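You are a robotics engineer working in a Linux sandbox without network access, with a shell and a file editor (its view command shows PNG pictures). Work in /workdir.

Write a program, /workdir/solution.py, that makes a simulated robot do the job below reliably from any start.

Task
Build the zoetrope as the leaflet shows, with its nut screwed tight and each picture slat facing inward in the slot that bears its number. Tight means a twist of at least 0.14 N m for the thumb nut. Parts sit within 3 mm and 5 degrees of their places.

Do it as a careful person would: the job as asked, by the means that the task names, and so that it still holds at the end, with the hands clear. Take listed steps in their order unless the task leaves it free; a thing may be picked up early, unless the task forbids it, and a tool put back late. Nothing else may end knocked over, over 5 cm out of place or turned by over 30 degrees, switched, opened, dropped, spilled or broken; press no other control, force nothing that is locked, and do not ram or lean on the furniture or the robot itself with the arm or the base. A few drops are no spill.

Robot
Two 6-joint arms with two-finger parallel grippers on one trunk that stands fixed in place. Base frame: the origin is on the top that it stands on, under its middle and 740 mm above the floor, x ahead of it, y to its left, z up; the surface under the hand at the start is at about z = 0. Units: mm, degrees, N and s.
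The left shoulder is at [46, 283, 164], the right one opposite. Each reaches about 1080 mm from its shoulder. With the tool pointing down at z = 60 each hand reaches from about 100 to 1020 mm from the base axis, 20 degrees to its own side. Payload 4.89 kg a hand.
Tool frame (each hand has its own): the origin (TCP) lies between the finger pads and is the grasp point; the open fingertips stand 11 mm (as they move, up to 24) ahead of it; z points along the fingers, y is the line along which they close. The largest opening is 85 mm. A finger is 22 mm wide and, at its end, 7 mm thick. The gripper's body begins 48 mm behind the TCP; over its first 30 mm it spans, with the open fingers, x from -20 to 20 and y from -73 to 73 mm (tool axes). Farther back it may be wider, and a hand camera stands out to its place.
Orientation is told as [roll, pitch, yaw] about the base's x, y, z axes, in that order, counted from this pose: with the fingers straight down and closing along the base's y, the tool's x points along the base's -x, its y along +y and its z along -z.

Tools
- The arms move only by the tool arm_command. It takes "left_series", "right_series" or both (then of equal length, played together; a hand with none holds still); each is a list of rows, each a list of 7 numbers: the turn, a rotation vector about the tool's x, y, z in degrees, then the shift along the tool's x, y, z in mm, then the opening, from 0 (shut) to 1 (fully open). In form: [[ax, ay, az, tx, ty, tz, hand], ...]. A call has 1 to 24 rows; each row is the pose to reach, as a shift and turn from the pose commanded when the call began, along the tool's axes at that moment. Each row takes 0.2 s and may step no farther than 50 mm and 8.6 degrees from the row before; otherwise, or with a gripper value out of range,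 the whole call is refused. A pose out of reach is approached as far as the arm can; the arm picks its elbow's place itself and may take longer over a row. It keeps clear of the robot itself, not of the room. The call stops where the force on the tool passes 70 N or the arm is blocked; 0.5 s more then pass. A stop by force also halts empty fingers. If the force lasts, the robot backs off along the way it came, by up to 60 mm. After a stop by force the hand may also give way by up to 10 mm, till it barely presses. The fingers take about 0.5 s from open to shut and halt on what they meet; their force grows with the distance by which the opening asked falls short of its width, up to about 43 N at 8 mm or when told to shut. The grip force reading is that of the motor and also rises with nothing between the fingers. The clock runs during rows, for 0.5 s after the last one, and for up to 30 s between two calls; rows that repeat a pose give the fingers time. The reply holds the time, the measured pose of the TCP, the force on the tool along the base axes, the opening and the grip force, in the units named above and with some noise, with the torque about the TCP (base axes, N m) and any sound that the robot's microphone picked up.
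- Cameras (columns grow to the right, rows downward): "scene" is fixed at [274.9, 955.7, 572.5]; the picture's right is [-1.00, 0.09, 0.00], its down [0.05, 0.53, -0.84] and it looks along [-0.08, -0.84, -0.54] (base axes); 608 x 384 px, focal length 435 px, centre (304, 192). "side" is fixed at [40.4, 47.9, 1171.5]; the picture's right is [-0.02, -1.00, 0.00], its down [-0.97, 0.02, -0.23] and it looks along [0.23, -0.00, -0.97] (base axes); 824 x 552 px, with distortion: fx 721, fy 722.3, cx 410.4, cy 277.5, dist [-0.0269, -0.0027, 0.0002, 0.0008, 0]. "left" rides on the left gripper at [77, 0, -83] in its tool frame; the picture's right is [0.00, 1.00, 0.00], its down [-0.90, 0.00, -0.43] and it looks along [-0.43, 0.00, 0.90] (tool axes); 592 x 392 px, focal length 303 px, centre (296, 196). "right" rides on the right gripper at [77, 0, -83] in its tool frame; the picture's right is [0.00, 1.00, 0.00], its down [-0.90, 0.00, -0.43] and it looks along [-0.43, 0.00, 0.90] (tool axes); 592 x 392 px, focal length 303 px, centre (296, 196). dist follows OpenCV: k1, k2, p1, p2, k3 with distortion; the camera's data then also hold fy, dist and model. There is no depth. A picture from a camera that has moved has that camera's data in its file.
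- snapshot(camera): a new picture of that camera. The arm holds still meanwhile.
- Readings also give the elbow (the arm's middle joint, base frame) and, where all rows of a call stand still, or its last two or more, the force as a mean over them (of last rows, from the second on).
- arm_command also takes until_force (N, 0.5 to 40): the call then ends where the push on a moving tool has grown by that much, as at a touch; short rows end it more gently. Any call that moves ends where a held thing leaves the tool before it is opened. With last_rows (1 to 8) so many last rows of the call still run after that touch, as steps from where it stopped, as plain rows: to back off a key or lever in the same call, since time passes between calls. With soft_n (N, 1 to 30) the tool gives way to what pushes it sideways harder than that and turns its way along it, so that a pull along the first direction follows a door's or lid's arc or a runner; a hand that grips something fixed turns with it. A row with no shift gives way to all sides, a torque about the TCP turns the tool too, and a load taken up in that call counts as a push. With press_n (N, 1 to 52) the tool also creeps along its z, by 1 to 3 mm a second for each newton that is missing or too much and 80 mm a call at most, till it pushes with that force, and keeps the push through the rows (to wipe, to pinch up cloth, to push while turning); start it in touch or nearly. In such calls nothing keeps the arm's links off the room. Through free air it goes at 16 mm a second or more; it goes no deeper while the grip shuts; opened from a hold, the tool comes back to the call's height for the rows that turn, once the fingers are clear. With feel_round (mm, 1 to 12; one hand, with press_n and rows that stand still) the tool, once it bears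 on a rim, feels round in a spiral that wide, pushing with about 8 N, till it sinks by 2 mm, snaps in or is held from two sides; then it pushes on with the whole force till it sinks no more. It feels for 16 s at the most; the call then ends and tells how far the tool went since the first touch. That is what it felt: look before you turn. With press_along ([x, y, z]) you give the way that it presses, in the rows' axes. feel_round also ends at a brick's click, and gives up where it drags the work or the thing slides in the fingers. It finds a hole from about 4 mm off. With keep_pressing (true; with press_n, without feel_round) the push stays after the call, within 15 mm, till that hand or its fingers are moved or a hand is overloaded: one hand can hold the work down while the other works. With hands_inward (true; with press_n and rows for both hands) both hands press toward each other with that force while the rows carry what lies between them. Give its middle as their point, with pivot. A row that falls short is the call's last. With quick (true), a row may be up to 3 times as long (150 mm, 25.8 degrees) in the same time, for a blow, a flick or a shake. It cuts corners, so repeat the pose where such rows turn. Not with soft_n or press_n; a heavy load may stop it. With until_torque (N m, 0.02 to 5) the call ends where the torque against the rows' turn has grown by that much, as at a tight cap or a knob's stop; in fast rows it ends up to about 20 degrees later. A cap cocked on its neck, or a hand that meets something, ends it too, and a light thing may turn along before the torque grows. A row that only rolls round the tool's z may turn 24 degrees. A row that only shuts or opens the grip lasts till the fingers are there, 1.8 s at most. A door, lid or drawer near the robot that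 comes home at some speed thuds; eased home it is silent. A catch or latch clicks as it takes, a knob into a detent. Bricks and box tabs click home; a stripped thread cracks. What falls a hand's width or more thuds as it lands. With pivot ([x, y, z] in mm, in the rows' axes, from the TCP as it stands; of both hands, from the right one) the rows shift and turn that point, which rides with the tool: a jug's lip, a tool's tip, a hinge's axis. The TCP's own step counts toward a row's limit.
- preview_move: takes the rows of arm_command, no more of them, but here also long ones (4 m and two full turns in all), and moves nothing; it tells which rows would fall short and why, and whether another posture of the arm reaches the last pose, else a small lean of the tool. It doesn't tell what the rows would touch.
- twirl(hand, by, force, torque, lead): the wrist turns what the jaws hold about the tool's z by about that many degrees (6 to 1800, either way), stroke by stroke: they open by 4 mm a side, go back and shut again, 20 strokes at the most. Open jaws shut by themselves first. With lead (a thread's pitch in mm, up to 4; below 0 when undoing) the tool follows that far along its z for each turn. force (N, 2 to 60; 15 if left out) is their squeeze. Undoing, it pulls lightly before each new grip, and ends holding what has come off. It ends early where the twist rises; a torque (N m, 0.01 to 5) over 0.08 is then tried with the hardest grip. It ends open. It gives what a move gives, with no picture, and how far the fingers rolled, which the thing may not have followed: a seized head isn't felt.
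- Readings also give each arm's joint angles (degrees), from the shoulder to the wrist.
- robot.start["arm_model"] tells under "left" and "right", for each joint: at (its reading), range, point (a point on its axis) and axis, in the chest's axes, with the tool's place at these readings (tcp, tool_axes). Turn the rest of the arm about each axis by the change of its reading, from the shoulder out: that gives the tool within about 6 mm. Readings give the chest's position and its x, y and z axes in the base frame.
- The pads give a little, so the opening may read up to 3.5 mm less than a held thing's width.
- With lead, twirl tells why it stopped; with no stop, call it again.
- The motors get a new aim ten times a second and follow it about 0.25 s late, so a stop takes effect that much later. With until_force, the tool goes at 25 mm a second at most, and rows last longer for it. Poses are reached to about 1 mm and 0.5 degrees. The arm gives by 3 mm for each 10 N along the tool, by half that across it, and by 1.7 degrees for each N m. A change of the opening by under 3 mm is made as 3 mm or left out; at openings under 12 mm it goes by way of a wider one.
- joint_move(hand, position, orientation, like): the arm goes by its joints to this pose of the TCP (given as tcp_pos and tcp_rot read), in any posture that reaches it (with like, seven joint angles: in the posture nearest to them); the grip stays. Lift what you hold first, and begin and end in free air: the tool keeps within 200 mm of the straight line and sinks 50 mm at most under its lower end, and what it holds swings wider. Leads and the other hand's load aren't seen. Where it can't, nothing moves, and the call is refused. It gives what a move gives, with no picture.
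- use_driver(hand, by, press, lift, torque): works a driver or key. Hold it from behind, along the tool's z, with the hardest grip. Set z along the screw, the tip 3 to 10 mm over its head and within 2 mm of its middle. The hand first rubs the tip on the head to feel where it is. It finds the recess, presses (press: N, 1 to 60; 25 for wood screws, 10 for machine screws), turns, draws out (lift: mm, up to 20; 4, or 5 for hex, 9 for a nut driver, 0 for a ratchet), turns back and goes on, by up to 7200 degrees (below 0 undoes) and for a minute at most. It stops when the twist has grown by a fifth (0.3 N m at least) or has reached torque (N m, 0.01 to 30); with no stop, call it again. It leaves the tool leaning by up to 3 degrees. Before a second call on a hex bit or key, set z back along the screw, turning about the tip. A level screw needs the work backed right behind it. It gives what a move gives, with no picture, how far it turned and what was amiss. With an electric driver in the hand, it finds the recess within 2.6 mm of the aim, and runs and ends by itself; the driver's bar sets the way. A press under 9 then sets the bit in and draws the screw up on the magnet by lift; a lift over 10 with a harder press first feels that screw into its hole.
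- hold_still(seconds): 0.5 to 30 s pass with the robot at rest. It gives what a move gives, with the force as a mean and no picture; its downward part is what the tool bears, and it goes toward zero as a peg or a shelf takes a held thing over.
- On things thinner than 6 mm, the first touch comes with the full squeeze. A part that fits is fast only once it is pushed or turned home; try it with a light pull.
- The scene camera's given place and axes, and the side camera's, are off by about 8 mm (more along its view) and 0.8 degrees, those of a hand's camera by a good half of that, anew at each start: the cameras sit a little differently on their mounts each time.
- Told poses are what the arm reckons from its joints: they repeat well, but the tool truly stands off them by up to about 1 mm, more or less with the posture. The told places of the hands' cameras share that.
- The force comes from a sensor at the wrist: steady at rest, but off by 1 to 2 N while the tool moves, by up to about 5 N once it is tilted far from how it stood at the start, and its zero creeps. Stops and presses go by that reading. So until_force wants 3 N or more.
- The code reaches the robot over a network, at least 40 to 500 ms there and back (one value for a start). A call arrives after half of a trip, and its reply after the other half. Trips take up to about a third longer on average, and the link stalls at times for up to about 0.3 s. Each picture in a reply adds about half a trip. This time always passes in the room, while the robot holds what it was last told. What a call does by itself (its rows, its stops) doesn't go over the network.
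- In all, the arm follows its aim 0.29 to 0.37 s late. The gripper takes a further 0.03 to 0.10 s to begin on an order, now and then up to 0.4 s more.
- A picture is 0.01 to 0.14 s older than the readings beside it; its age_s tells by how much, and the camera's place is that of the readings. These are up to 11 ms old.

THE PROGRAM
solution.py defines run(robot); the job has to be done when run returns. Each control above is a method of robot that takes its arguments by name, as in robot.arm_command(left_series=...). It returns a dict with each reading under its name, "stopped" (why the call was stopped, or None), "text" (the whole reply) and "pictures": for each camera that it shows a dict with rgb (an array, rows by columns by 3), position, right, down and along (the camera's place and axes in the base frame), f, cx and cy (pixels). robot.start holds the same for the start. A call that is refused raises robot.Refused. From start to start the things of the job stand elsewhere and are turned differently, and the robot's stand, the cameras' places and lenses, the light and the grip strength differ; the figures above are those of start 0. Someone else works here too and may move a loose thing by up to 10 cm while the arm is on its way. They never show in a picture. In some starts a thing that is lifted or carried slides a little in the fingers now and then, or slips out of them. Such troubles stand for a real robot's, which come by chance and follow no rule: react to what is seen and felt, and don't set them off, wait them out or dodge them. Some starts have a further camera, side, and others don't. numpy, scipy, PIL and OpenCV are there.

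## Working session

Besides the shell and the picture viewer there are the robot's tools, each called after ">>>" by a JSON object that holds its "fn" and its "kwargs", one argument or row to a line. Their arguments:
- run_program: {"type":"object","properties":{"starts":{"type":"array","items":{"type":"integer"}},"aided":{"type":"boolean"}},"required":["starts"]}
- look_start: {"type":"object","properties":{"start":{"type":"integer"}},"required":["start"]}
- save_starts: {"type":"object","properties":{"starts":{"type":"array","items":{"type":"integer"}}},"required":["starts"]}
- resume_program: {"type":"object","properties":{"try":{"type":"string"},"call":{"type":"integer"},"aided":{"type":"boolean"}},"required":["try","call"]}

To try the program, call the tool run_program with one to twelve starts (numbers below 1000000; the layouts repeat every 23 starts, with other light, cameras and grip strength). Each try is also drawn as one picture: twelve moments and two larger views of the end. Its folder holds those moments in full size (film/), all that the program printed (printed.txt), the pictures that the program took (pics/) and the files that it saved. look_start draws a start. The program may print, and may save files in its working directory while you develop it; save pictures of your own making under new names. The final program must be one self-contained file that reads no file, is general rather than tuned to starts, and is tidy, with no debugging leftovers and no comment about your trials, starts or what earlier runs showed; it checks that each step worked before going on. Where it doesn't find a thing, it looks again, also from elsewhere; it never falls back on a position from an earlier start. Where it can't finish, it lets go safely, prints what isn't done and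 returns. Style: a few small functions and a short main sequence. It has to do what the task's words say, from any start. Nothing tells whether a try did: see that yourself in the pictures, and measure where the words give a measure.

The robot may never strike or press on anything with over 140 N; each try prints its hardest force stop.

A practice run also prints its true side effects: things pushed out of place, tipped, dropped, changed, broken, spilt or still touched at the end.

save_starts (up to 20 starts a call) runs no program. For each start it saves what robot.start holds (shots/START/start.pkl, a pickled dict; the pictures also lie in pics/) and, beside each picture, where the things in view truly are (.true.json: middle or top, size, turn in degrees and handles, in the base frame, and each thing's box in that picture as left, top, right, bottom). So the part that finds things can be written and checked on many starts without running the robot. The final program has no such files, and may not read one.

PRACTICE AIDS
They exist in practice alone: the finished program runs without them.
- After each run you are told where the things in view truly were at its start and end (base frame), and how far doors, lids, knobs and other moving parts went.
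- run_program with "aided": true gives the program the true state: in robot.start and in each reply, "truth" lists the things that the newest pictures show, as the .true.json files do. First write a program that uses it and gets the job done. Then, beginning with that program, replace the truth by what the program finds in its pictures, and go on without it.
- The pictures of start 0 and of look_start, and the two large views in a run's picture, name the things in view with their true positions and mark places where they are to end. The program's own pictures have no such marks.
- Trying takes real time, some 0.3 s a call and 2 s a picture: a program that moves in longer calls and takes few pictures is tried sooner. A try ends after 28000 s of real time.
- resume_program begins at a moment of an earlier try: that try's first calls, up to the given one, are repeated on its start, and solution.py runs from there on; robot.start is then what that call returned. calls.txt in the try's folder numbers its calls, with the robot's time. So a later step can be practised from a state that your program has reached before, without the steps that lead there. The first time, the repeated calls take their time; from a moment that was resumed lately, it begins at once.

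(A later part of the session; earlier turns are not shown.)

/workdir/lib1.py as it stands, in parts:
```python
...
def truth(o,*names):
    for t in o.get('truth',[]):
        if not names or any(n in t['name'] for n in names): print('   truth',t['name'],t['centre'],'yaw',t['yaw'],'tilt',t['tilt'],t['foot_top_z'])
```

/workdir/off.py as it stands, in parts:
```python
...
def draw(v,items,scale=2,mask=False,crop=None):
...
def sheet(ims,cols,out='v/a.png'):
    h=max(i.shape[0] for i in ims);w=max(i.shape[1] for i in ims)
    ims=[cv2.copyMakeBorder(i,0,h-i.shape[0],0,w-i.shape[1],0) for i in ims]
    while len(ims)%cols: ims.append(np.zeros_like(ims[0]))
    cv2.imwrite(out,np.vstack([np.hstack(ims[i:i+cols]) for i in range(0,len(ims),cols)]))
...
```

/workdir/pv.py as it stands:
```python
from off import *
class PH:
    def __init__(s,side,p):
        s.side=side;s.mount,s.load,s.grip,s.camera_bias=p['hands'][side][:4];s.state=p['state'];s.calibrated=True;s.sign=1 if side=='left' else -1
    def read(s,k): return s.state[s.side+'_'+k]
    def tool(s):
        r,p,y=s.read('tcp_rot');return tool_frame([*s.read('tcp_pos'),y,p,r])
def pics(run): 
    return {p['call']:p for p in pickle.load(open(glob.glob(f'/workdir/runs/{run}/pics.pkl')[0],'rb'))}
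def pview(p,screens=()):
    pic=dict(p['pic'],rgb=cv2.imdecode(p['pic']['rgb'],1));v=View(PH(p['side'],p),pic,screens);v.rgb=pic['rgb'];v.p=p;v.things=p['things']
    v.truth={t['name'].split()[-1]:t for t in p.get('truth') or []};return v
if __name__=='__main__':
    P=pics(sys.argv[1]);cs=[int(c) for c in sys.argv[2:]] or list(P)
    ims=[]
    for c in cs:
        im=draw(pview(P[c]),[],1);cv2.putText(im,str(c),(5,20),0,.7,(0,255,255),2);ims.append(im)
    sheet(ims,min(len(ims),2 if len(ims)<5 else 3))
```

>>> {"fn": "run_program", "kwargs": {
  "starts": [230,231,232,233,234,235,236,237,238,239,240,241],
  "aided": true
}}

```text
start 230: the program ran to its end; ended at 1085 s after 1050 calls; force stops 0; side effects: none; picture: runs/060_start230/film.png
truly, at the start (base frame, mm): zoetrope foot middle [294.0, 30.0, 50.0], turned -105.0 degrees; steel collar middle [145.0, 112.0, 7.0], turned -75.0 degrees; slotted drum middle [313.0, 429.0, 13.0], turned -96.0 degrees; picture slat middle [265.0, -96.0, 53.0], turned -90.0 degrees; picture slat middle [170.0, 216.0, 53.0], turned -90.0 degrees; picture slat middle [360.0, 216.0, 53.0], turned -90.0 degrees; picture slat middle [170.0, -96.0, 53.0], turned -90.0 degrees; picture slat middle [265.0, 216.0, 53.0], turned -90.0 degrees; picture slat middle [360.0, -96.0, 53.0], turned -90.0 degrees; picture slat middle [170.0, 280.0, 53.0], turned -90.0 degrees; picture slat middle [265.0, -160.0, 53.0], turned -90.0 degrees; picture slat middle [360.0, -160.0, 53.0], turned -90.0 degrees; picture slat middle [265.0, 280.0, 53.0], turned -90.0 degrees; picture slat middle [170.0, -160.0, 53.0], turned -90.0 degrees; picture slat middle [360.0, 280.0, 53.0], turned -90.0 degrees; red hoop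 middle [286.0, -341.0, 10.0], turned -62.0 degrees
truly, at the end (base frame, mm): zoetrope foot middle [294.0, 29.0, 50.0], turned -105.0 degrees; steel collar middle [293.0, 29.0, 57.0], turned -73.0 degrees; slotted drum middle [294.0, 29.0, 77.0], turned -105.0 degrees; picture slat middle [374.0, 9.0, 117.0], turned -105.0 degrees; picture slat middle [355.0, -31.0, 118.0], turned -135.0 degrees; picture slat middle [317.0, -57.0, 117.0], turned -165.0 degrees; picture slat middle [272.0, -54.0, 118.0], turned 166.0 degrees; picture slat middle [231.0, -34.0, 117.0], turned 135.0 degrees; picture slat middle [208.0, 6.0, 117.0], turned 105.0 degrees; picture slat middle [301.0, 380.0, 2.0], turned -90.0 degrees; picture slat middle [265.0, -160.0, 53.0], turned -90.0 degrees; picture slat middle [360.0, -160.0, 53.0], turned -90.0 degrees; picture slat middle [315.0, 110.0, 117.0], turned -15.0 degrees; picture slat middle [354.0, 91.0, 118.0], turned -45.0 degrees; picture slat middle [374.0, 51.0, 117.0], turned -75.0 degrees; red hoop middle [286.0, -341.0, 10.0], turned -62.0 degrees
Stopped because the slat is held too near its end to be handed over. Not done: slat 7, slat 8, slat 9

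start 231: the program ran to its end; ended at 1617 s after 817 calls; force stops 0; side effects: none; picture: runs/060_start231/film.png
truly, at the start (base frame, mm): zoetrope foot middle [293.0, 63.0, 50.0], turned -102.0 degrees; steel collar middle [106.0, 98.0, 7.0], turned -120.0 degrees; slotted drum middle [257.0, 464.0, 13.0], turned -120.0 degrees; picture slat middle [265.0, -96.0, 53.0], turned -90.0 degrees; picture slat middle [170.0, 216.0, 53.0], turned -90.0 degrees; picture slat middle [360.0, 216.0, 53.0], turned -90.0 degrees; picture slat middle [170.0, -96.0, 53.0], turned -90.0 degrees; picture slat middle [265.0, 216.0, 53.0], turned -90.0 degrees; picture slat middle [360.0, -96.0, 53.0], turned -90.0 degrees; picture slat middle [170.0, 280.0, 53.0], turned -90.0 degrees; picture slat middle [265.0, -160.0, 53.0], turned -90.0 degrees; picture slat middle [360.0, -160.0, 53.0], turned -90.0 degrees; picture slat middle [265.0, 280.0, 53.0], turned -90.0 degrees; picture slat middle [170.0, -160.0, 53.0], turned -90.0 degrees; picture slat middle [360.0, 280.0, 53.0], turned -90.0 degrees; red hoop middle [266.0, -344.0, 10.0], turned -92.0 degrees
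truly, at the end (base frame, mm): zoetrope foot middle [293.0, 63.0, 50.0], turned -102.0 degrees; steel collar middle [293.0, 63.0, 57.0], turned 16.0 degrees; slotted drum middle [293.0, 63.0, 77.0], turned -120.0 degrees; picture slat middle [370.0, 18.0, 117.0], turned -120.0 degrees; picture slat middle [337.0, -15.0, 117.0], turned -150.0 degrees; picture slat middle [292.0, -27.0, 117.0], turned 180.0 degrees; picture slat middle [249.0, -12.0, 118.0], turned 150.0 degrees; picture slat middle [218.0, 20.0, 118.0], turned 120.0 degrees; picture slat middle [204.0, 63.0, 117.0], turned 90.0 degrees; picture slat middle [218.0, 106.0, 118.0], turned 60.0 degrees; picture slat middle [252.0, 135.0, 117.0], turned 30.0 degrees; picture slat middle [294.0, 152.0, 117.0], turned 0.0 degrees; picture slat middle [335.0, 134.0, 117.0], turned -30.0 degrees; picture slat middle [370.0, 107.0, 117.0], turned -60.0 degrees; picture slat middle [376.0, 62.0, 117.0], turned -90.0 degrees; red hoop middle [266.0, -344.0, 10.0], turned -92.0 degrees

start 232: the program ran to its end; ended at 1330 s after 708 calls; force stops 0; side effects: none; picture: runs/060_start232/film.png
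truly, at the start (base frame, mm): zoetrope foot middle [358.0, 108.0, 50.0], turned -90.0 degrees; steel collar middle [205.0, 120.0, 7.0], turned -103.0 degrees; slotted drum middle [275.0, 488.0, 13.0], turned -104.0 degrees; picture slat middle [315.0, -46.0, 53.0], turned -90.0 degrees; picture slat middle [220.0, 266.0, 53.0], turned -90.0 degrees; picture slat middle [410.0, 266.0, 53.0], turned -90.0 degrees; picture slat middle [220.0, -46.0, 53.0], turned -90.0 degrees; picture slat middle [315.0, 266.0, 53.0], turned -90.0 degrees; picture slat middle [410.0, -46.0, 53.0], turned -90.0 degrees; picture slat middle [220.0, 330.0, 53.0], turned -90.0 degrees; picture slat middle [315.0, -110.0, 53.0], turned -90.0 degrees; picture slat middle [410.0, -110.0, 53.0], turned -90.0 degrees; picture slat middle [315.0, 330.0, 53.0], turned -90.0 degrees; picture slat middle [220.0, -110.0, 53.0], turned -90.0 degrees; picture slat middle [410.0, 330.0, 53.0], turned -90.0 degrees; red hoop middle [231.0, -279.0, 10.0], turned -88.0 degrees
truly, at the end (base frame, mm): zoetrope foot middle [358.0, 108.0, 50.0], turned -90.0 degrees; steel collar middle [358.0, 108.0, 57.0], turned -103.0 degrees; slotted drum middle [358.0, 108.0, 77.0], turned -105.0 degrees; picture slat middle [444.0, 85.0, 117.0], turned -105.0 degrees; picture slat middle [419.0, 47.0, 118.0], turned -135.0 degrees; picture slat middle [381.0, 22.0, 117.0], turned -165.0 degrees; picture slat middle [335.0, 22.0, 117.0], turned 165.0 degrees; picture slat middle [300.0, 50.0, 117.0], turned 135.0 degrees; picture slat middle [278.0, 87.0, 117.0], turned 105.0 degrees; picture slat middle [276.0, 131.0, 118.0], turned 75.0 degrees; picture slat middle [297.0, 170.0, 118.0], turned 45.0 degrees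; picture slat middle [337.0, 188.0, 117.0], turned 15.0 degrees; picture slat middle [381.0, 194.0, 117.0], turned -15.0 degrees; picture slat middle [417.0, 166.0, 117.0], turned -45.0 degrees; picture slat middle [444.0, 131.0, 117.0], turned -75.0 degrees; red hoop middle [231.0, -279.0, 10.0], turned -88.0 degrees

start 233: the program ran to its end; ended at 862 s after 501 calls; force stops 0; side effects: none; picture: runs/060_start233/film.png
truly, at the start (base frame, mm): zoetrope foot middle [322.0, 113.0, 50.0], turned -85.0 degrees; steel collar middle [191.0, 178.0, 7.0], turned -70.0 degrees; slotted drum middle [275.0, 469.0, 13.0], turned -88.0 degrees; picture slat middle [315.0, -46.0, 53.0], turned -90.0 degrees; picture slat middle [220.0, 266.0, 53.0], turned -90.0 degrees; picture slat middle [410.0, 266.0, 53.0], turned -90.0 degrees; picture slat middle [220.0, -46.0, 53.0], turned -90.0 degrees; picture slat middle [315.0, 266.0, 53.0], turned -90.0 degrees; picture slat middle [410.0, -46.0, 53.0], turned -90.0 degrees; picture slat middle [220.0, 330.0, 53.0], turned -90.0 degrees; picture slat middle [315.0, -110.0, 53.0], turned -90.0 degrees; picture slat middle [410.0, -110.0, 53.0], turned -90.0 degrees; picture slat middle [315.0, 330.0, 53.0], turned -90.0 degrees; picture slat middle [220.0, -110.0, 53.0], turned -90.0 degrees; picture slat middle [410.0, 330.0, 53.0], turned -90.0 degrees; red hoop middle [203.0, -257.0, 10.0], turned -89.0 degrees
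truly, at the end (base frame, mm): zoetrope foot middle [322.0, 112.0, 50.0], turned -85.0 degrees; steel collar middle [322.0, 112.0, 57.0], turned -71.0 degrees; slotted drum middle [322.0, 112.0, 77.0], turned -90.0 degrees; picture slat middle [411.0, 112.0, 117.0], turned -90.0 degrees; picture slat middle [396.0, 69.0, 118.0], turned -120.0 degrees; picture slat middle [363.0, 40.0, 117.0], turned -150.0 degrees; picture slat middle [322.0, 23.0, 117.0], turned 180.0 degrees; picture slat middle [279.0, 38.0, 118.0], turned 150.0 degrees; picture slat middle [250.0, 70.0, 117.0], turned 120.0 degrees; picture slat middle [233.0, 112.0, 117.0], turned 90.0 degrees; picture slat middle [247.0, 155.0, 118.0], turned 60.0 degrees; picture slat middle [280.0, 184.0, 117.0], turned 30.0 degrees; picture slat middle [322.0, 201.0, 117.0], turned 0.0 degrees; picture slat middle [365.0, 187.0, 118.0], turned -30.0 degrees; picture slat middle [399.0, 157.0, 117.0], turned -60.0 degrees; red hoop middle [203.0, -257.0, 10.0], turned -89.0 degrees

start 234: the program ran to its end; ended at 664 s after 237 calls; force stops 0; side effects: none; picture: runs/060_start234/film.png
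truly, at the start (base frame, mm): zoetrope foot middle [342.0, 132.0, 50.0], turned -81.0 degrees; steel collar middle [164.0, 91.0, 7.0], turned -91.0 degrees; slotted drum middle [258.0, 490.0, 13.0], turned -96.0 degrees; picture slat middle [315.0, -46.0, 53.0], turned -90.0 degrees; picture slat middle [220.0, 266.0, 53.0], turned -90.0 degrees; picture slat middle [410.0, 266.0, 53.0], turned -90.0 degrees; picture slat middle [220.0, -46.0, 53.0], turned -90.0 degrees; picture slat middle [315.0, 266.0, 53.0], turned -90.0 degrees; picture slat middle [410.0, -46.0, 53.0], turned -90.0 degrees; picture slat middle [220.0, 330.0, 53.0], turned -90.0 degrees; picture slat middle [315.0, -110.0, 53.0], turned -90.0 degrees; picture slat middle [410.0, -110.0, 53.0], turned -90.0 degrees; picture slat middle [315.0, 330.0, 53.0], turned -90.0 degrees; picture slat middle [220.0, -110.0, 53.0], turned -90.0 degrees; picture slat middle [410.0, 330.0, 53.0], turned -90.0 degrees; red hoop middle [353.0, -303.0, 10.0], turned -102.0 degrees
truly, at the end (base frame, mm): zoetrope foot middle [340.0, 122.0, 50.0], turned -80.0 degrees; steel collar middle [340.0, 123.0, 57.0], turned -91.0 degrees; slotted drum middle [340.0, 122.0, 77.0], turned -103.0 degrees; picture slat middle [315.0, -46.0, 53.0], turned -90.0 degrees; picture slat middle [220.0, 266.0, 53.0], turned -90.0 degrees; picture slat middle [410.0, 266.0, 53.0], turned -90.0 degrees; picture slat middle [220.0, -46.0, 53.0], turned -90.0 degrees; picture slat middle [315.0, 266.0, 53.0], turned -90.0 degrees; picture slat middle [410.0, -46.0, 53.0], turned -90.0 degrees; picture slat middle [220.0, 330.0, 53.0], turned -90.0 degrees; picture slat middle [315.0, -110.0, 53.0], turned -90.0 degrees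; picture slat middle [410.0, -110.0, 53.0], turned -90.0 degrees; picture slat middle [315.0, 330.0, 53.0], turned -90.0 degrees; picture slat middle [220.0, -110.0, 53.0], turned -90.0 degrees; picture slat middle [410.0, 330.0, 53.0], turned -90.0 degrees; red hoop middle [353.0, -303.0, 10.0], turned -102.0 degrees
Stopped because the fingers met something on their way to the nut. Not done: tightening the nut, tuning the cameras, slat 10, slat 11, slat 12, slat 1, slat 2, slat 3, slat 4, slat 5, slat 6, slat 7, slat 8, slat 9

start 235: the program ran to its end; ended at 1078 s after 451 calls; force stops 0; side effects: none; picture: runs/060_start235/film.png
truly, at the start (base frame, mm): zoetrope foot middle [331.0, 78.0, 50.0], turned -99.0 degrees; steel collar middle [140.0, 112.0, 7.0], turned -86.0 degrees; slotted drum middle [421.0, 515.0, 13.0], turned -94.0 degrees; picture slat middle [315.0, -46.0, 53.0], turned -90.0 degrees; picture slat middle [220.0, 266.0, 53.0], turned -90.0 degrees; picture slat middle [410.0, 266.0, 53.0], turned -90.0 degrees; picture slat middle [220.0, -46.0, 53.0], turned -90.0 degrees; picture slat middle [315.0, 266.0, 53.0], turned -90.0 degrees; picture slat middle [410.0, -46.0, 53.0], turned -90.0 degrees; picture slat middle [220.0, 330.0, 53.0], turned -90.0 degrees; picture slat middle [315.0, -110.0, 53.0], turned -90.0 degrees; picture slat middle [410.0, -110.0, 53.0], turned -90.0 degrees; picture slat middle [315.0, 330.0, 53.0], turned -90.0 degrees; picture slat middle [220.0, -110.0, 53.0], turned -90.0 degrees; picture slat middle [410.0, 330.0, 53.0], turned -90.0 degrees; red hoop middle [237.0, -264.0, 10.0], turned -101.0 degrees
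truly, at the end (base frame, mm): zoetrope foot middle [331.0, 78.0, 50.0], turned -98.0 degrees; steel collar middle [331.0, 78.0, 57.0], turned -87.0 degrees; slotted drum middle [331.0, 78.0, 77.0], turned -91.0 degrees; picture slat middle [420.0, 76.0, 117.0], turned -91.0 degrees; picture slat middle [402.0, 35.0, 117.0], turned -121.0 degrees; picture slat middle [354.0, 228.0, 12.0], turned -90.0 degrees; picture slat middle [220.0, -46.0, 53.0], turned -90.0 degrees; picture slat middle [315.0, 267.0, 53.0], turned -90.0 degrees; picture slat middle [410.0, -46.0, 53.0], turned -90.0 degrees; picture slat middle [220.0, 330.0, 53.0], turned -90.0 degrees; picture slat middle [315.0, -110.0, 53.0], turned -90.0 degrees; picture slat middle [410.0, -110.0, 53.0], turned -90.0 degrees; picture slat middle [331.0, 164.0, 118.0], turned -1.0 degrees; picture slat middle [373.0, 149.0, 117.0], turned -31.0 degrees; picture slat middle [405.0, 120.0, 118.0], turned -61.0 degrees; red hoop middle [237.0, -264.0, 10.0], turned -101.0 degrees
Stopped because there is no way to free the slat. Not done: slat 3, slat 4, slat 5, slat 6, slat 7, slat 8, slat 9

start 236: the program ran to its end; ended at 1102 s after 640 calls; force stops 0; side effects: none; picture: runs/060_start236/film.png
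truly, at the start (base frame, mm): zoetrope foot middle [296.0, 66.0, 50.0], turned -72.0 degrees; steel collar middle [128.0, 89.0, 7.0], turned -79.0 degrees; slotted drum middle [276.0, 429.0, 13.0], turned -94.0 degrees; picture slat middle [265.0, -96.0, 53.0], turned -90.0 degrees; picture slat middle [170.0, 216.0, 53.0], turned -90.0 degrees; picture slat middle [360.0, 216.0, 53.0], turned -90.0 degrees; picture slat middle [170.0, -96.0, 53.0], turned -90.0 degrees; picture slat middle [265.0, 216.0, 53.0], turned -90.0 degrees; picture slat middle [360.0, -96.0, 53.0], turned -90.0 degrees; picture slat middle [170.0, 280.0, 53.0], turned -90.0 degrees; picture slat middle [265.0, -160.0, 53.0], turned -90.0 degrees; picture slat middle [360.0, -160.0, 53.0], turned -90.0 degrees; picture slat middle [265.0, 280.0, 53.0], turned -90.0 degrees; picture slat middle [170.0, -160.0, 53.0], turned -90.0 degrees; picture slat middle [360.0, 280.0, 53.0], turned -90.0 degrees; red hoop middle [317.0, -342.0, 10.0], turned -125.0 degrees
truly, at the end (base frame, mm): zoetrope foot middle [295.0, 65.0, 50.0], turned -72.0 degrees; steel collar middle [295.0, 65.0, 57.0], turned -81.0 degrees; slotted drum middle [296.0, 65.0, 77.0], turned -91.0 degrees; picture slat middle [385.0, 63.0, 117.0], turned -91.0 degrees; picture slat middle [368.0, 21.0, 118.0], turned -121.0 degrees; picture slat middle [338.0, -13.0, 117.0], turned -151.0 degrees; picture slat middle [294.0, -21.0, 118.0], turned 179.0 degrees; picture slat middle [249.0, -11.0, 117.0], turned 149.0 degrees; picture slat middle [217.0, 23.0, 117.0], turned 119.0 degrees; picture slat middle [213.0, 67.0, 117.0], turned 89.0 degrees; picture slat middle [225.0, 108.0, 117.0], turned 59.0 degrees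; picture slat middle [254.0, 142.0, 118.0], turned 29.0 degrees; picture slat middle [297.0, 149.0, 118.0], turned -1.0 degrees; picture slat middle [342.0, 141.0, 117.0], turned -31.0 degrees; picture slat middle [374.0, 108.0, 117.0], turned -61.0 degrees; red hoop middle [317.0, -342.0, 10.0], turned -125.0 degrees

start 237: the program ran to its end; ended at 1445 s after 758 calls; force stops 0; side effects: none; picture: runs/060_start237/film.png
truly, at the start (base frame, mm): zoetrope foot middle [337.0, 130.0, 50.0], turned -104.0 degrees; steel collar middle [165.0, 145.0, 7.0], turned -56.0 degrees; slotted drum middle [260.0, 462.0, 13.0], turned -90.0 degrees; picture slat middle [315.0, -46.0, 53.0], turned -90.0 degrees; picture slat middle [220.0, 266.0, 53.0], turned -90.0 degrees; picture slat middle [410.0, 266.0, 53.0], turned -90.0 degrees; picture slat middle [220.0, -46.0, 53.0], turned -90.0 degrees; picture slat middle [315.0, 266.0, 53.0], turned -90.0 degrees; picture slat middle [410.0, -46.0, 53.0], turned -90.0 degrees; picture slat middle [220.0, 330.0, 53.0], turned -90.0 degrees; picture slat middle [315.0, -110.0, 53.0], turned -90.0 degrees; picture slat middle [410.0, -110.0, 53.0], turned -90.0 degrees; picture slat middle [315.0, 330.0, 53.0], turned -90.0 degrees; picture slat middle [220.0, -110.0, 53.0], turned -90.0 degrees; picture slat middle [410.0, 330.0, 53.0], turned -90.0 degrees; red hoop middle [373.0, -289.0, 10.0], turned -125.0 degrees
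truly, at the end (base frame, mm): zoetrope foot middle [336.0, 130.0, 50.0], turned -104.0 degrees; steel collar middle [336.0, 130.0, 57.0], turned -56.0 degrees; slotted drum middle [337.0, 130.0, 77.0], turned -90.0 degrees; picture slat middle [423.0, 130.0, 118.0], turned -90.0 degrees; picture slat middle [414.0, 85.0, 117.0], turned -120.0 degrees; picture slat middle [381.0, 53.0, 117.0], turned -150.0 degrees; picture slat middle [337.0, 47.0, 117.0], turned -180.0 degrees; picture slat middle [294.0, 56.0, 118.0], turned 150.0 degrees; picture slat middle [259.0, 85.0, 117.0], turned 120.0 degrees; picture slat middle [252.0, 130.0, 118.0], turned 90.0 degrees; picture slat middle [265.0, 171.0, 117.0], turned 60.0 degrees; picture slat middle [292.0, 207.0, 117.0], turned 30.0 degrees; picture slat middle [337.0, 215.0, 118.0], turned 0.0 degrees; picture slat middle [470.0, 124.0, 2.0], turned -146.0 degrees; picture slat middle [408.0, 171.0, 117.0], turned -60.0 degrees; red hoop middle [373.0, -289.0, 10.0], turned -125.0 degrees

start 238: the program ran to its end; ended at 1280 s after 789 calls; force stops 0; side effects: none; picture: runs/060_start238/film.png
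truly, at the start (base frame, mm): zoetrope foot middle [354.0, 140.0, 50.0], turned -103.0 degrees; steel collar middle [183.0, 82.0, 7.0], turned -92.0 degrees; slotted drum middle [275.0, 514.0, 13.0], turned -106.0 degrees; picture slat middle [315.0, -46.0, 53.0], turned -90.0 degrees; picture slat middle [220.0, 266.0, 53.0], turned -90.0 degrees; picture slat middle [410.0, 266.0, 53.0], turned -90.0 degrees; picture slat middle [220.0, -46.0, 53.0], turned -90.0 degrees; picture slat middle [315.0, 266.0, 53.0], turned -90.0 degrees; picture slat middle [410.0, -46.0, 53.0], turned -90.0 degrees; picture slat middle [220.0, 330.0, 53.0], turned -90.0 degrees; picture slat middle [315.0, -110.0, 53.0], turned -90.0 degrees; picture slat middle [410.0, -110.0, 53.0], turned -90.0 degrees; picture slat middle [315.0, 330.0, 53.0], turned -90.0 degrees; picture slat middle [220.0, -110.0, 53.0], turned -90.0 degrees; picture slat middle [410.0, 330.0, 53.0], turned -90.0 degrees; red hoop middle [318.0, -291.0, 10.0], turned -101.0 degrees
truly, at the end (base frame, mm): zoetrope foot middle [353.0, 139.0, 50.0], turned -103.0 degrees; steel collar middle [353.0, 139.0, 57.0], turned -91.0 degrees; slotted drum middle [353.0, 139.0, 77.0], turned -104.0 degrees; picture slat middle [437.0, 118.0, 118.0], turned -104.0 degrees; picture slat middle [415.0, 80.0, 118.0], turned -135.0 degrees; picture slat middle [378.0, 54.0, 117.0], turned -164.0 degrees; picture slat middle [332.0, 53.0, 117.0], turned 166.0 degrees; picture slat middle [296.0, 79.0, 117.0], turned 136.0 degrees; picture slat middle [268.0, 115.0, 117.0], turned 106.0 degrees; picture slat middle [267.0, 160.0, 117.0], turned 76.0 degrees; picture slat middle [357.0, 5.0, 2.0], turned -88.0 degrees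; picture slat middle [410.0, -110.0, 53.0], turned -90.0 degrees; picture slat middle [373.0, 220.0, 117.0], turned -14.0 degrees; picture slat middle [415.0, 204.0, 117.0], turned -44.0 degrees; picture slat middle [439.0, 164.0, 117.0], turned -74.0 degrees; red hoop middle [318.0, -291.0, 10.0], turned -101.0 degrees
Stopped because there is no way to free the slat. Not done: slat 8, slat 9

start 239: the program ran to its end; ended at 1375 s after 790 calls; force stops 0; side effects: none; picture: runs/060_start239/film.png
truly, at the start (base frame, mm): zoetrope foot middle [306.0, 37.0, 50.0], turned -110.0 degrees; steel collar middle [132.0, 89.0, 7.0], turned -62.0 degrees; slotted drum middle [287.0, 459.0, 13.0], turned -110.0 degrees; picture slat middle [265.0, -96.0, 53.0], turned -90.0 degrees; picture slat middle [170.0, 216.0, 53.0], turned -90.0 degrees; picture slat middle [360.0, 216.0, 53.0], turned -90.0 degrees; picture slat middle [170.0, -96.0, 53.0], turned -90.0 degrees; picture slat middle [265.0, 216.0, 53.0], turned -90.0 degrees; picture slat middle [360.0, -96.0, 53.0], turned -90.0 degrees; picture slat middle [170.0, 280.0, 53.0], turned -90.0 degrees; picture slat middle [265.0, -160.0, 53.0], turned -90.0 degrees; picture slat middle [360.0, -160.0, 53.0], turned -90.0 degrees; picture slat middle [265.0, 280.0, 53.0], turned -90.0 degrees; picture slat middle [170.0, -160.0, 53.0], turned -90.0 degrees; picture slat middle [360.0, 280.0, 53.0], turned -90.0 degrees; red hoop middle [276.0, -360.0, 10.0], turned -113.0 degrees
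truly, at the end (base frame, mm): zoetrope foot middle [305.0, 36.0, 50.0], turned -110.0 degrees; steel collar middle [306.0, 36.0, 57.0], turned -61.0 degrees; slotted drum middle [305.0, 36.0, 77.0], turned -104.0 degrees; picture slat middle [392.0, 14.0, 117.0], turned -104.0 degrees; picture slat middle [369.0, -26.0, 117.0], turned -134.0 degrees; picture slat middle [330.0, -50.0, 117.0], turned -164.0 degrees; picture slat middle [284.0, -51.0, 117.0], turned 166.0 degrees; picture slat middle [323.0, 381.0, 2.0], turned 155.0 degrees; picture slat middle [360.0, -96.0, 53.0], turned -90.0 degrees; picture slat middle [170.0, 280.0, 53.0], turned -90.0 degrees; picture slat middle [265.0, -160.0, 53.0], turned -90.0 degrees; picture slat middle [360.0, -160.0, 53.0], turned -90.0 degrees; picture slat middle [325.0, 116.0, 117.0], turned -14.0 degrees; picture slat middle [367.0, 100.0, 117.0], turned -44.0 degrees; picture slat middle [391.0, 60.0, 117.0], turned -74.0 degrees; red hoop middle [276.0, -360.0, 10.0], turned -113.0 degrees
Stopped because the right arm fell short of its aim. Not done: slat 5, slat 6, slat 7, slat 8, slat 9

start 240: the program ran to its end; ended at 1378 s after 805 calls; force stops 0; side effects: none; picture: runs/060_start240/film.png
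truly, at the start (base frame, mm): zoetrope foot middle [338.0, 120.0, 50.0], turned -103.0 degrees; steel collar middle [185.0, 156.0, 7.0], turned -115.0 degrees; slotted drum middle [242.0, 505.0, 13.0], turned -98.0 degrees; picture slat middle [315.0, -46.0, 53.0], turned -90.0 degrees; picture slat middle [220.0, 266.0, 53.0], turned -90.0 degrees; picture slat middle [410.0, 266.0, 53.0], turned -90.0 degrees; picture slat middle [220.0, -46.0, 53.0], turned -90.0 degrees; picture slat middle [315.0, 266.0, 53.0], turned -90.0 degrees; picture slat middle [410.0, -46.0, 53.0], turned -90.0 degrees; picture slat middle [220.0, 330.0, 53.0], turned -90.0 degrees; picture slat middle [315.0, -110.0, 53.0], turned -90.0 degrees; picture slat middle [410.0, -110.0, 53.0], turned -90.0 degrees; picture slat middle [315.0, 330.0, 53.0], turned -90.0 degrees; picture slat middle [220.0, -110.0, 53.0], turned -90.0 degrees; picture slat middle [410.0, 330.0, 53.0], turned -90.0 degrees; red hoop middle [348.0, -289.0, 10.0], turned -94.0 degrees
truly, at the end (base frame, mm): zoetrope foot middle [338.0, 119.0, 50.0], turned -103.0 degrees; steel collar middle [338.0, 119.0, 57.0], turned -115.0 degrees; slotted drum middle [338.0, 119.0, 77.0], turned -91.0 degrees; picture slat middle [427.0, 118.0, 117.0], turned -91.0 degrees; picture slat middle [415.0, 74.0, 117.0], turned -121.0 degrees; picture slat middle [382.0, 41.0, 117.0], turned -151.0 degrees; picture slat middle [337.0, 36.0, 117.0], turned 179.0 degrees; picture slat middle [296.0, 48.0, 117.0], turned 149.0 degrees; picture slat middle [261.0, 75.0, 117.0], turned 119.0 degrees; picture slat middle [252.0, 119.0, 118.0], turned 89.0 degrees; picture slat middle [264.0, 163.0, 118.0], turned 59.0 degrees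; picture slat middle [407.0, -7.0, 17.0], turned 36.0 degrees; picture slat middle [339.0, 202.0, 117.0], turned -1.0 degrees; picture slat middle [382.0, 193.0, 118.0], turned -31.0 degrees; picture slat middle [413.0, 161.0, 118.0], turned -61.0 degrees; red hoop middle [348.0, -291.0, 10.0], turned -94.0 degrees
Stopped because there is no way to free the slat. Not done: slat 9

start 241: the program ran to its end; ended at 1281 s after 678 calls; force stops 0; side effects: none; picture: runs/060_start241/film.png
truly, at the start (base frame, mm): zoetrope foot middle [362.0, 127.0, 50.0], turned -114.0 degrees; steel collar middle [166.0, 101.0, 7.0], turned -119.0 degrees; slotted drum middle [363.0, 516.0, 13.0], turned -78.0 degrees; picture slat middle [315.0, -46.0, 53.0], turned -90.0 degrees; picture slat middle [220.0, 266.0, 53.0], turned -90.0 degrees; picture slat middle [410.0, 266.0, 53.0], turned -90.0 degrees; picture slat middle [220.0, -46.0, 53.0], turned -90.0 degrees; picture slat middle [315.0, 266.0, 53.0], turned -90.0 degrees; picture slat middle [410.0, -46.0, 53.0], turned -90.0 degrees; picture slat middle [220.0, 330.0, 53.0], turned -90.0 degrees; picture slat middle [315.0, -110.0, 53.0], turned -90.0 degrees; picture slat middle [410.0, -110.0, 53.0], turned -90.0 degrees; picture slat middle [315.0, 330.0, 53.0], turned -90.0 degrees; picture slat middle [220.0, -110.0, 53.0], turned -90.0 degrees; picture slat middle [410.0, 330.0, 53.0], turned -90.0 degrees; red hoop middle [234.0, -305.0, 10.0], turned -98.0 degrees
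truly, at the end (base frame, mm): zoetrope foot middle [362.0, 126.0, 50.0], turned -114.0 degrees; steel collar middle [361.0, 126.0, 57.0], turned -119.0 degrees; slotted drum middle [362.0, 127.0, 77.0], turned -75.0 degrees; picture slat middle [445.0, 149.0, 118.0], turned -75.0 degrees; picture slat middle [448.0, 104.0, 117.0], turned -105.0 degrees; picture slat middle [425.0, 64.0, 117.0], turned -135.0 degrees; picture slat middle [385.0, 41.0, 117.0], turned -165.0 degrees; picture slat middle [340.0, 43.0, 118.0], turned 165.0 degrees; picture slat middle [299.0, 63.0, 117.0], turned 135.0 degrees; picture slat middle [282.0, 105.0, 117.0], turned 105.0 degrees; picture slat middle [276.0, 149.0, 117.0], turned 75.0 degrees; picture slat middle [303.0, 185.0, 117.0], turned 45.0 degrees; picture slat middle [338.0, 212.0, 117.0], turned 15.0 degrees; picture slat middle [384.0, 213.0, 117.0], turned -15.0 degrees; picture slat middle [424.0, 190.0, 117.0], turned -45.0 degrees; red hoop middle [234.0, -305.0, 10.0], turned -98.0 degrees
```

```bash
cd /workdir && grep -v "chose get a view\|truth-in-hand " runs/060_start234/log.txt | awk '/STEP the drum/{f=1} f' | cut -c1-260 | sed -n 1,70p
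```

```text
115 #87 STEP the drum
119 #90 chose take the nut right [224.0 63.8 24.5 60.0 0.00 0.00] cost 0.21 room 23.9
125 #94 measure nut right <[220.3 63.8 0.00 0.00 0.00 0.00]> support 0.56 moved 3.65
130 #98 feel right [-0.15 0.67 0.40 -0.20 -0.20 0.20] [-0.40 0.40 0.60] None
130 #98 before closing [220.2 64.5 24.9 59.8 -0.20 0.20] [-0.40 0.40 0.60]
132 #99 closed nut 29.6 34.0 [-0.50 0.30 0.60]
132 #100 pic closed
134 #102 pic lifted
136 #103 reply arm_command [heard: thud stopped in row 7 (right hand): the held thing left the tool; the commanded pose is now the measured one]
136 #105 TROUBLE Trouble('the nut slipped out of the fingers') [0 0]
141 #109 spot nut right <[264.0 92.7 0.00 0.00 0.00 0.00]> 0.99
141 #110 chose take the nut right [264.0 92.7 24.5 30.0 0.00 0.00] cost 30.2 room 2.47
147 #114 measure nut right <[267.3 89.1 0.00 0.00 0.00 0.00]> support 0.62 moved 4.87
152 #118 feel right [-0.04 -0.02 -0.40 -0.00 0.00 -0.30] [-0.20 0.30 0.30] None
152 #118 before closing [267.3 89.1 24.1 30.0 0.00 -0.30] [-0.20 0.30 0.30]
154 #119 closed nut 28.9 34.4 [-0.20 0.40 0.70]
154 #120 pic closed
155 #122 pic lifted
166 #128 measure foot left <[341.7 131.7 0.00 0.00 0.00 0.00]> support 0.91 moved 0.40
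166 #128 unreachable left [[257.1 494.9 33.0 120.0 35.0 0.00]]
166 #128 unreachable left [[255.9 493.9 33.0 135.0 35.0 0.00]]
166 #128 unreachable left [[254.9 492.7 33.0 150.0 35.0 0.00]]
166 #129 chose take the drum left [265.6 488.3 33.0 -15.0 35.0 0.00] cost 5.32 room 13.1
172 #133 measure drum left <[257.5 489.7 0.00 -6.31 0.00 0.00]> support 0.98 moved 2.47
172 #133 unreachable left [[253.9 494.3 33.0 128.7 35.0 0.00]]
172 #133 unreachable left [[252.8 493.2 33.0 143.7 35.0 0.00]]
172 #133 unreachable left [[254.9 493.0 33.0 128.7 25.0 0.00]]
172 #134 chose take the drum left [263.0 487.6 33.0 -21.3 35.0 0.00] cost 5.61 room 17.4
175 #137 measure drum left <[257.7 489.8 0.00 -6.30 0.00 0.00]> support 0.96 moved 0.20
180 #140 feel left [0.27 -0.21 -0.10 -0.00 -0.10 0.10] [-0.70 0.50 1.40] None
180 #140 before closing [263.4 487.5 32.9 -21.3 34.9 0.10] [-0.70 0.50 1.40]
181 #141 closed drum 26.9 34.7 [-0.70 -0.70 1.30]
181 #142 pic closed
183 #144 pic lifted
183 #145 chose put the drum on left [347.2 128.5 96.9 -30.0 35.0 -0.00] cost 1.00 room 22.7
188 #147 truth-in-hand!! drum [-4.17 0.29 4.94] tilt 0 0.22 at [346.9 128.8 152.3] gap 26.9
188 #148 truth-in-hand!! drum [-4.58 -0.58 4.65] tilt 0 0.22 at [346.9 128.8 152.3] gap 26.9
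188 #148 grip drum <[-13.7 0.00 30.6 161.9 33.6 169.7]> seen <[-17.6 -0.44 35.1 162.3 33.1 170.1]> 0.96
192 #150 feel left [0.21 0.10 0.33 -0.20 -0.09 -0.06] [-0.20 -0.30 -0.80] None
192 #150 lower drum [0 0] short 0.33
193 #151 feel left [-0.10 0.00 4.00 0.00 0.00 0.00] [0.50 0.00 -1.70] stopped in row 1 (left hand): the force on the tool changed by as much as was asked; the commanded pose now lies on the row's line, as far along as the tool got
196 #153 STEP starting the nut
201 #156 chose put the nut on right [341.6 131.7 122.5 -0.00 0.00 0.00] cost 2.58 room 79.9
206 #159 measure drum right <[341.2 132.2 64.0 -14.9 0.00 0.00]> support 0.94 moved 0.69
209 #161 feel right [0.51 -0.28 5.60 0.10 -0.30 0.10] [0.00 0.40 0.70] stopped in row 3 (right hand): the force on the tool changed by as much as was asked; the commanded pose now lies on the row's line, as far along as the tool got
213 #162 reply arm_command [the right tool went since the first touch: [-0.7, -0.1, -6.0] stopped in row 3 (right hand): it sank and bears again, or is held from two sides; the commanded pose is now the measured one]
213 #162 nut felt [0 0] [-0.29 -0.38 -6.50 0.10 0.40 0.00]
213 #162 STEP tightening the nut
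266 #163 reply twirl [fingers rolled: 720.0 strokes: 6]
266 #163 twirl [0.60 0.50 -0.70 0.30 0.10 -0.40] None
318 #164 reply twirl [fingers rolled: 720.0 strokes: 6]
318 #164 twirl [1.20 0.30 -1.30 0.50 0.40 0.10] None
371 #165 reply twirl [fingers rolled: 720.0 strokes: 6]
371 #165 twirl [1.30 0.20 -1.70 0.30 0.70 0.10] None
423 #166 reply twirl [fingers rolled: 720.0 strokes: 6]
423 #166 twirl [1.60 0.40 -0.90 -0.20 1.10 -0.20] None
476 #167 reply twirl [fingers rolled: 720.0 strokes: 6]
476 #167 twirl [2.10 0.60 -0.40 -0.20 0.90 -0.10] None
528 #168 reply twirl [fingers rolled: 720.0 strokes: 6]
528 #168 twirl [1.70 0.90 0.80 -0.10 0.50 -0.50] None
582 #169 reply twirl [fingers rolled: 720.0 strokes: 6]
582 #169 twirl [1.50 0.70 1.60 -0.20 0.80 -0.60] None
582 #171 TROUBLE Trouble("the nut doesn't get tight") [0 0]
585 #172 feel right [-0.20 -0.40 -0.40 0.00 0.00 0.00] [0.40 -0.20 -17.3] None
591 #177 feel right [0.20 -0.20 17.4 -0.20 -0.00 -0.30] [0.60 -0.90 1.50] stopped in row 3 (right hand): the force on the tool changed by as much as was asked; the commanded pose now lies on the row's line, as far along as the tool got
591 #179 TROUBLE Trouble('the fingers met something on their way to the nut') [0 0]
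594 #180 feel right [-0.10 -0.20 0.80 0.00 0.00 0.20] [0.00 0.10 -0.40] None
599 #184 feel right [-0.10 -0.20 17.9 -0.10 -0.00 -0.00] [0.10 -1.10 1.20] stopped in row 3 (right hand): the force on the tool changed by as much as was asked; the commanded pose now lies on the row's line, as far along as the tool got
599 #186 TROUBLE Trouble('the fingers met something on their way to the nut') [0 0]
602 #187 feel right [-0.20 0.30 -0.10 0.00 -0.10 0.20] [0.10 0.10 -0.20] None
```

```bash
cd /workdir && for s in $(seq 230 241); do echo $s drops $(grep -c DROPPED runs/060_start$s/log.txt) fell $(grep "is not in its rack" runs/060_start$s/log.txt | awk '{print $5}' | uniq | tr '\n' ' ') "|" $(grep TROUBLE runs/060_start$s/log.txt | grep -v "let go\|not in its rack" | sed 's/.*TROUBLE //; s/Trouble(//; s/) \[0 0\]//' | cut -c1-45 | sort | uniq -c | tr -s ' ' | tr '\n' ';'); done
```

```text
230 drops 3 fell 7 | 5 'the left arm fell short of its aim'; 1 'the slat is held too near its end to be hand; 2 'there is no way to take the stray';
231 drops 2 fell 1 2 | 1 'slat 1 is nowhere to be seen'; 1 'the fingers met something on their way to th; 1 'the fingers missed the collar'; 1 'the foot was not where it had been'; 1 'the slat is held too near its end to be hand; 1 'there is no way to get a view'; 1 'there is no way to take the stray';
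232 drops 5 fell 12 3 4 | 1 'the fingers met something on their way to th;
233 drops 1 fell | 1 'the slat slipped out of the fingers';
234 drops 0 fell | 1 "the nut doesn't get tight"; 9 'the fingers met something on their way to th; 1 'the nut slipped out of the fingers';
235 drops 2 fell 3 | 8 'there is no way to free the slat';
236 drops 3 fell 11 3 | 1 'slat 3 is nowhere to be seen'; 1 'the slat slipped out of the fingers';
237 drops 5 fell 10 12 4 8 | 1 'slat 12 is nowhere to be seen'; 1 'the slat slipped out of the fingers';
238 drops 4 fell 2 4 5 8 | 1 'the slat slipped out of the fingers'; 8 'there is no way to free the slat'; 1 'there is no way to take the stray';
239 drops 3 fell 2 3 5 | 6 'the right arm fell short of its aim'; 1 'the slat is held too near its end to be hand; 1 'the stray slipped out of the fingers'; 1 'there is no way to take the stray';
240 drops 4 fell 4 8 9 | 1 'the fingers missed the nut'; 3 'the fingers missed the stray'; 1 'the slat slipped out of the fingers'; 7 'there is no way to free the slat';
241 drops 4 fell 11 1 4 8 |
```

```bash
cd /workdir && export OMP_NUM_THREADS=1 && python3 - <<'E'
from pv import *
P=pics('060_start234');ims=[]
for c in (94,100,114,120,159,171):
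    v=pview(P[c]);t=v.truth.get('nut');print(c,t and (t['centre'],t['tilt'],t['yaw']))
    ctr=np.array(t['centre']) if t else v.tool[:3,3]
    im=draw(v,[],3,crop=(ctr,190));cv2.putText(im,str(c),(5,20),0,.7,(0,255,255),2);ims.append(im)
sheet(ims,3)
E
grep -h "nut slipped\|thud" runs/0[3-6]*/log.txt | wc -l; for f in $(grep -l "nut slipped" runs/0[3-6]*/log.txt); do echo $f $(grep -A14 "nut slipped" $f | grep "spot nut\|closed nut" | cut -c1-70 | head -3) $(grep -c "tuning" $f); done
```

```text
94 None
100 None
114 None
120 None
159 None
171 None
15
runs/043_start144/log.txt 126 #113 closed nut 29.3 32.0 [-0.40 0.50 1.90] 0
runs/043_start145/log.txt 0
runs/060_start234/log.txt 141 #109 spot nut right <[264.0 92.7 0.00 0.00 0.00 0.00]> 0.99 154 #119 closed nut 28.9 34.4 [-0.20 0.40 0.70] 0
```

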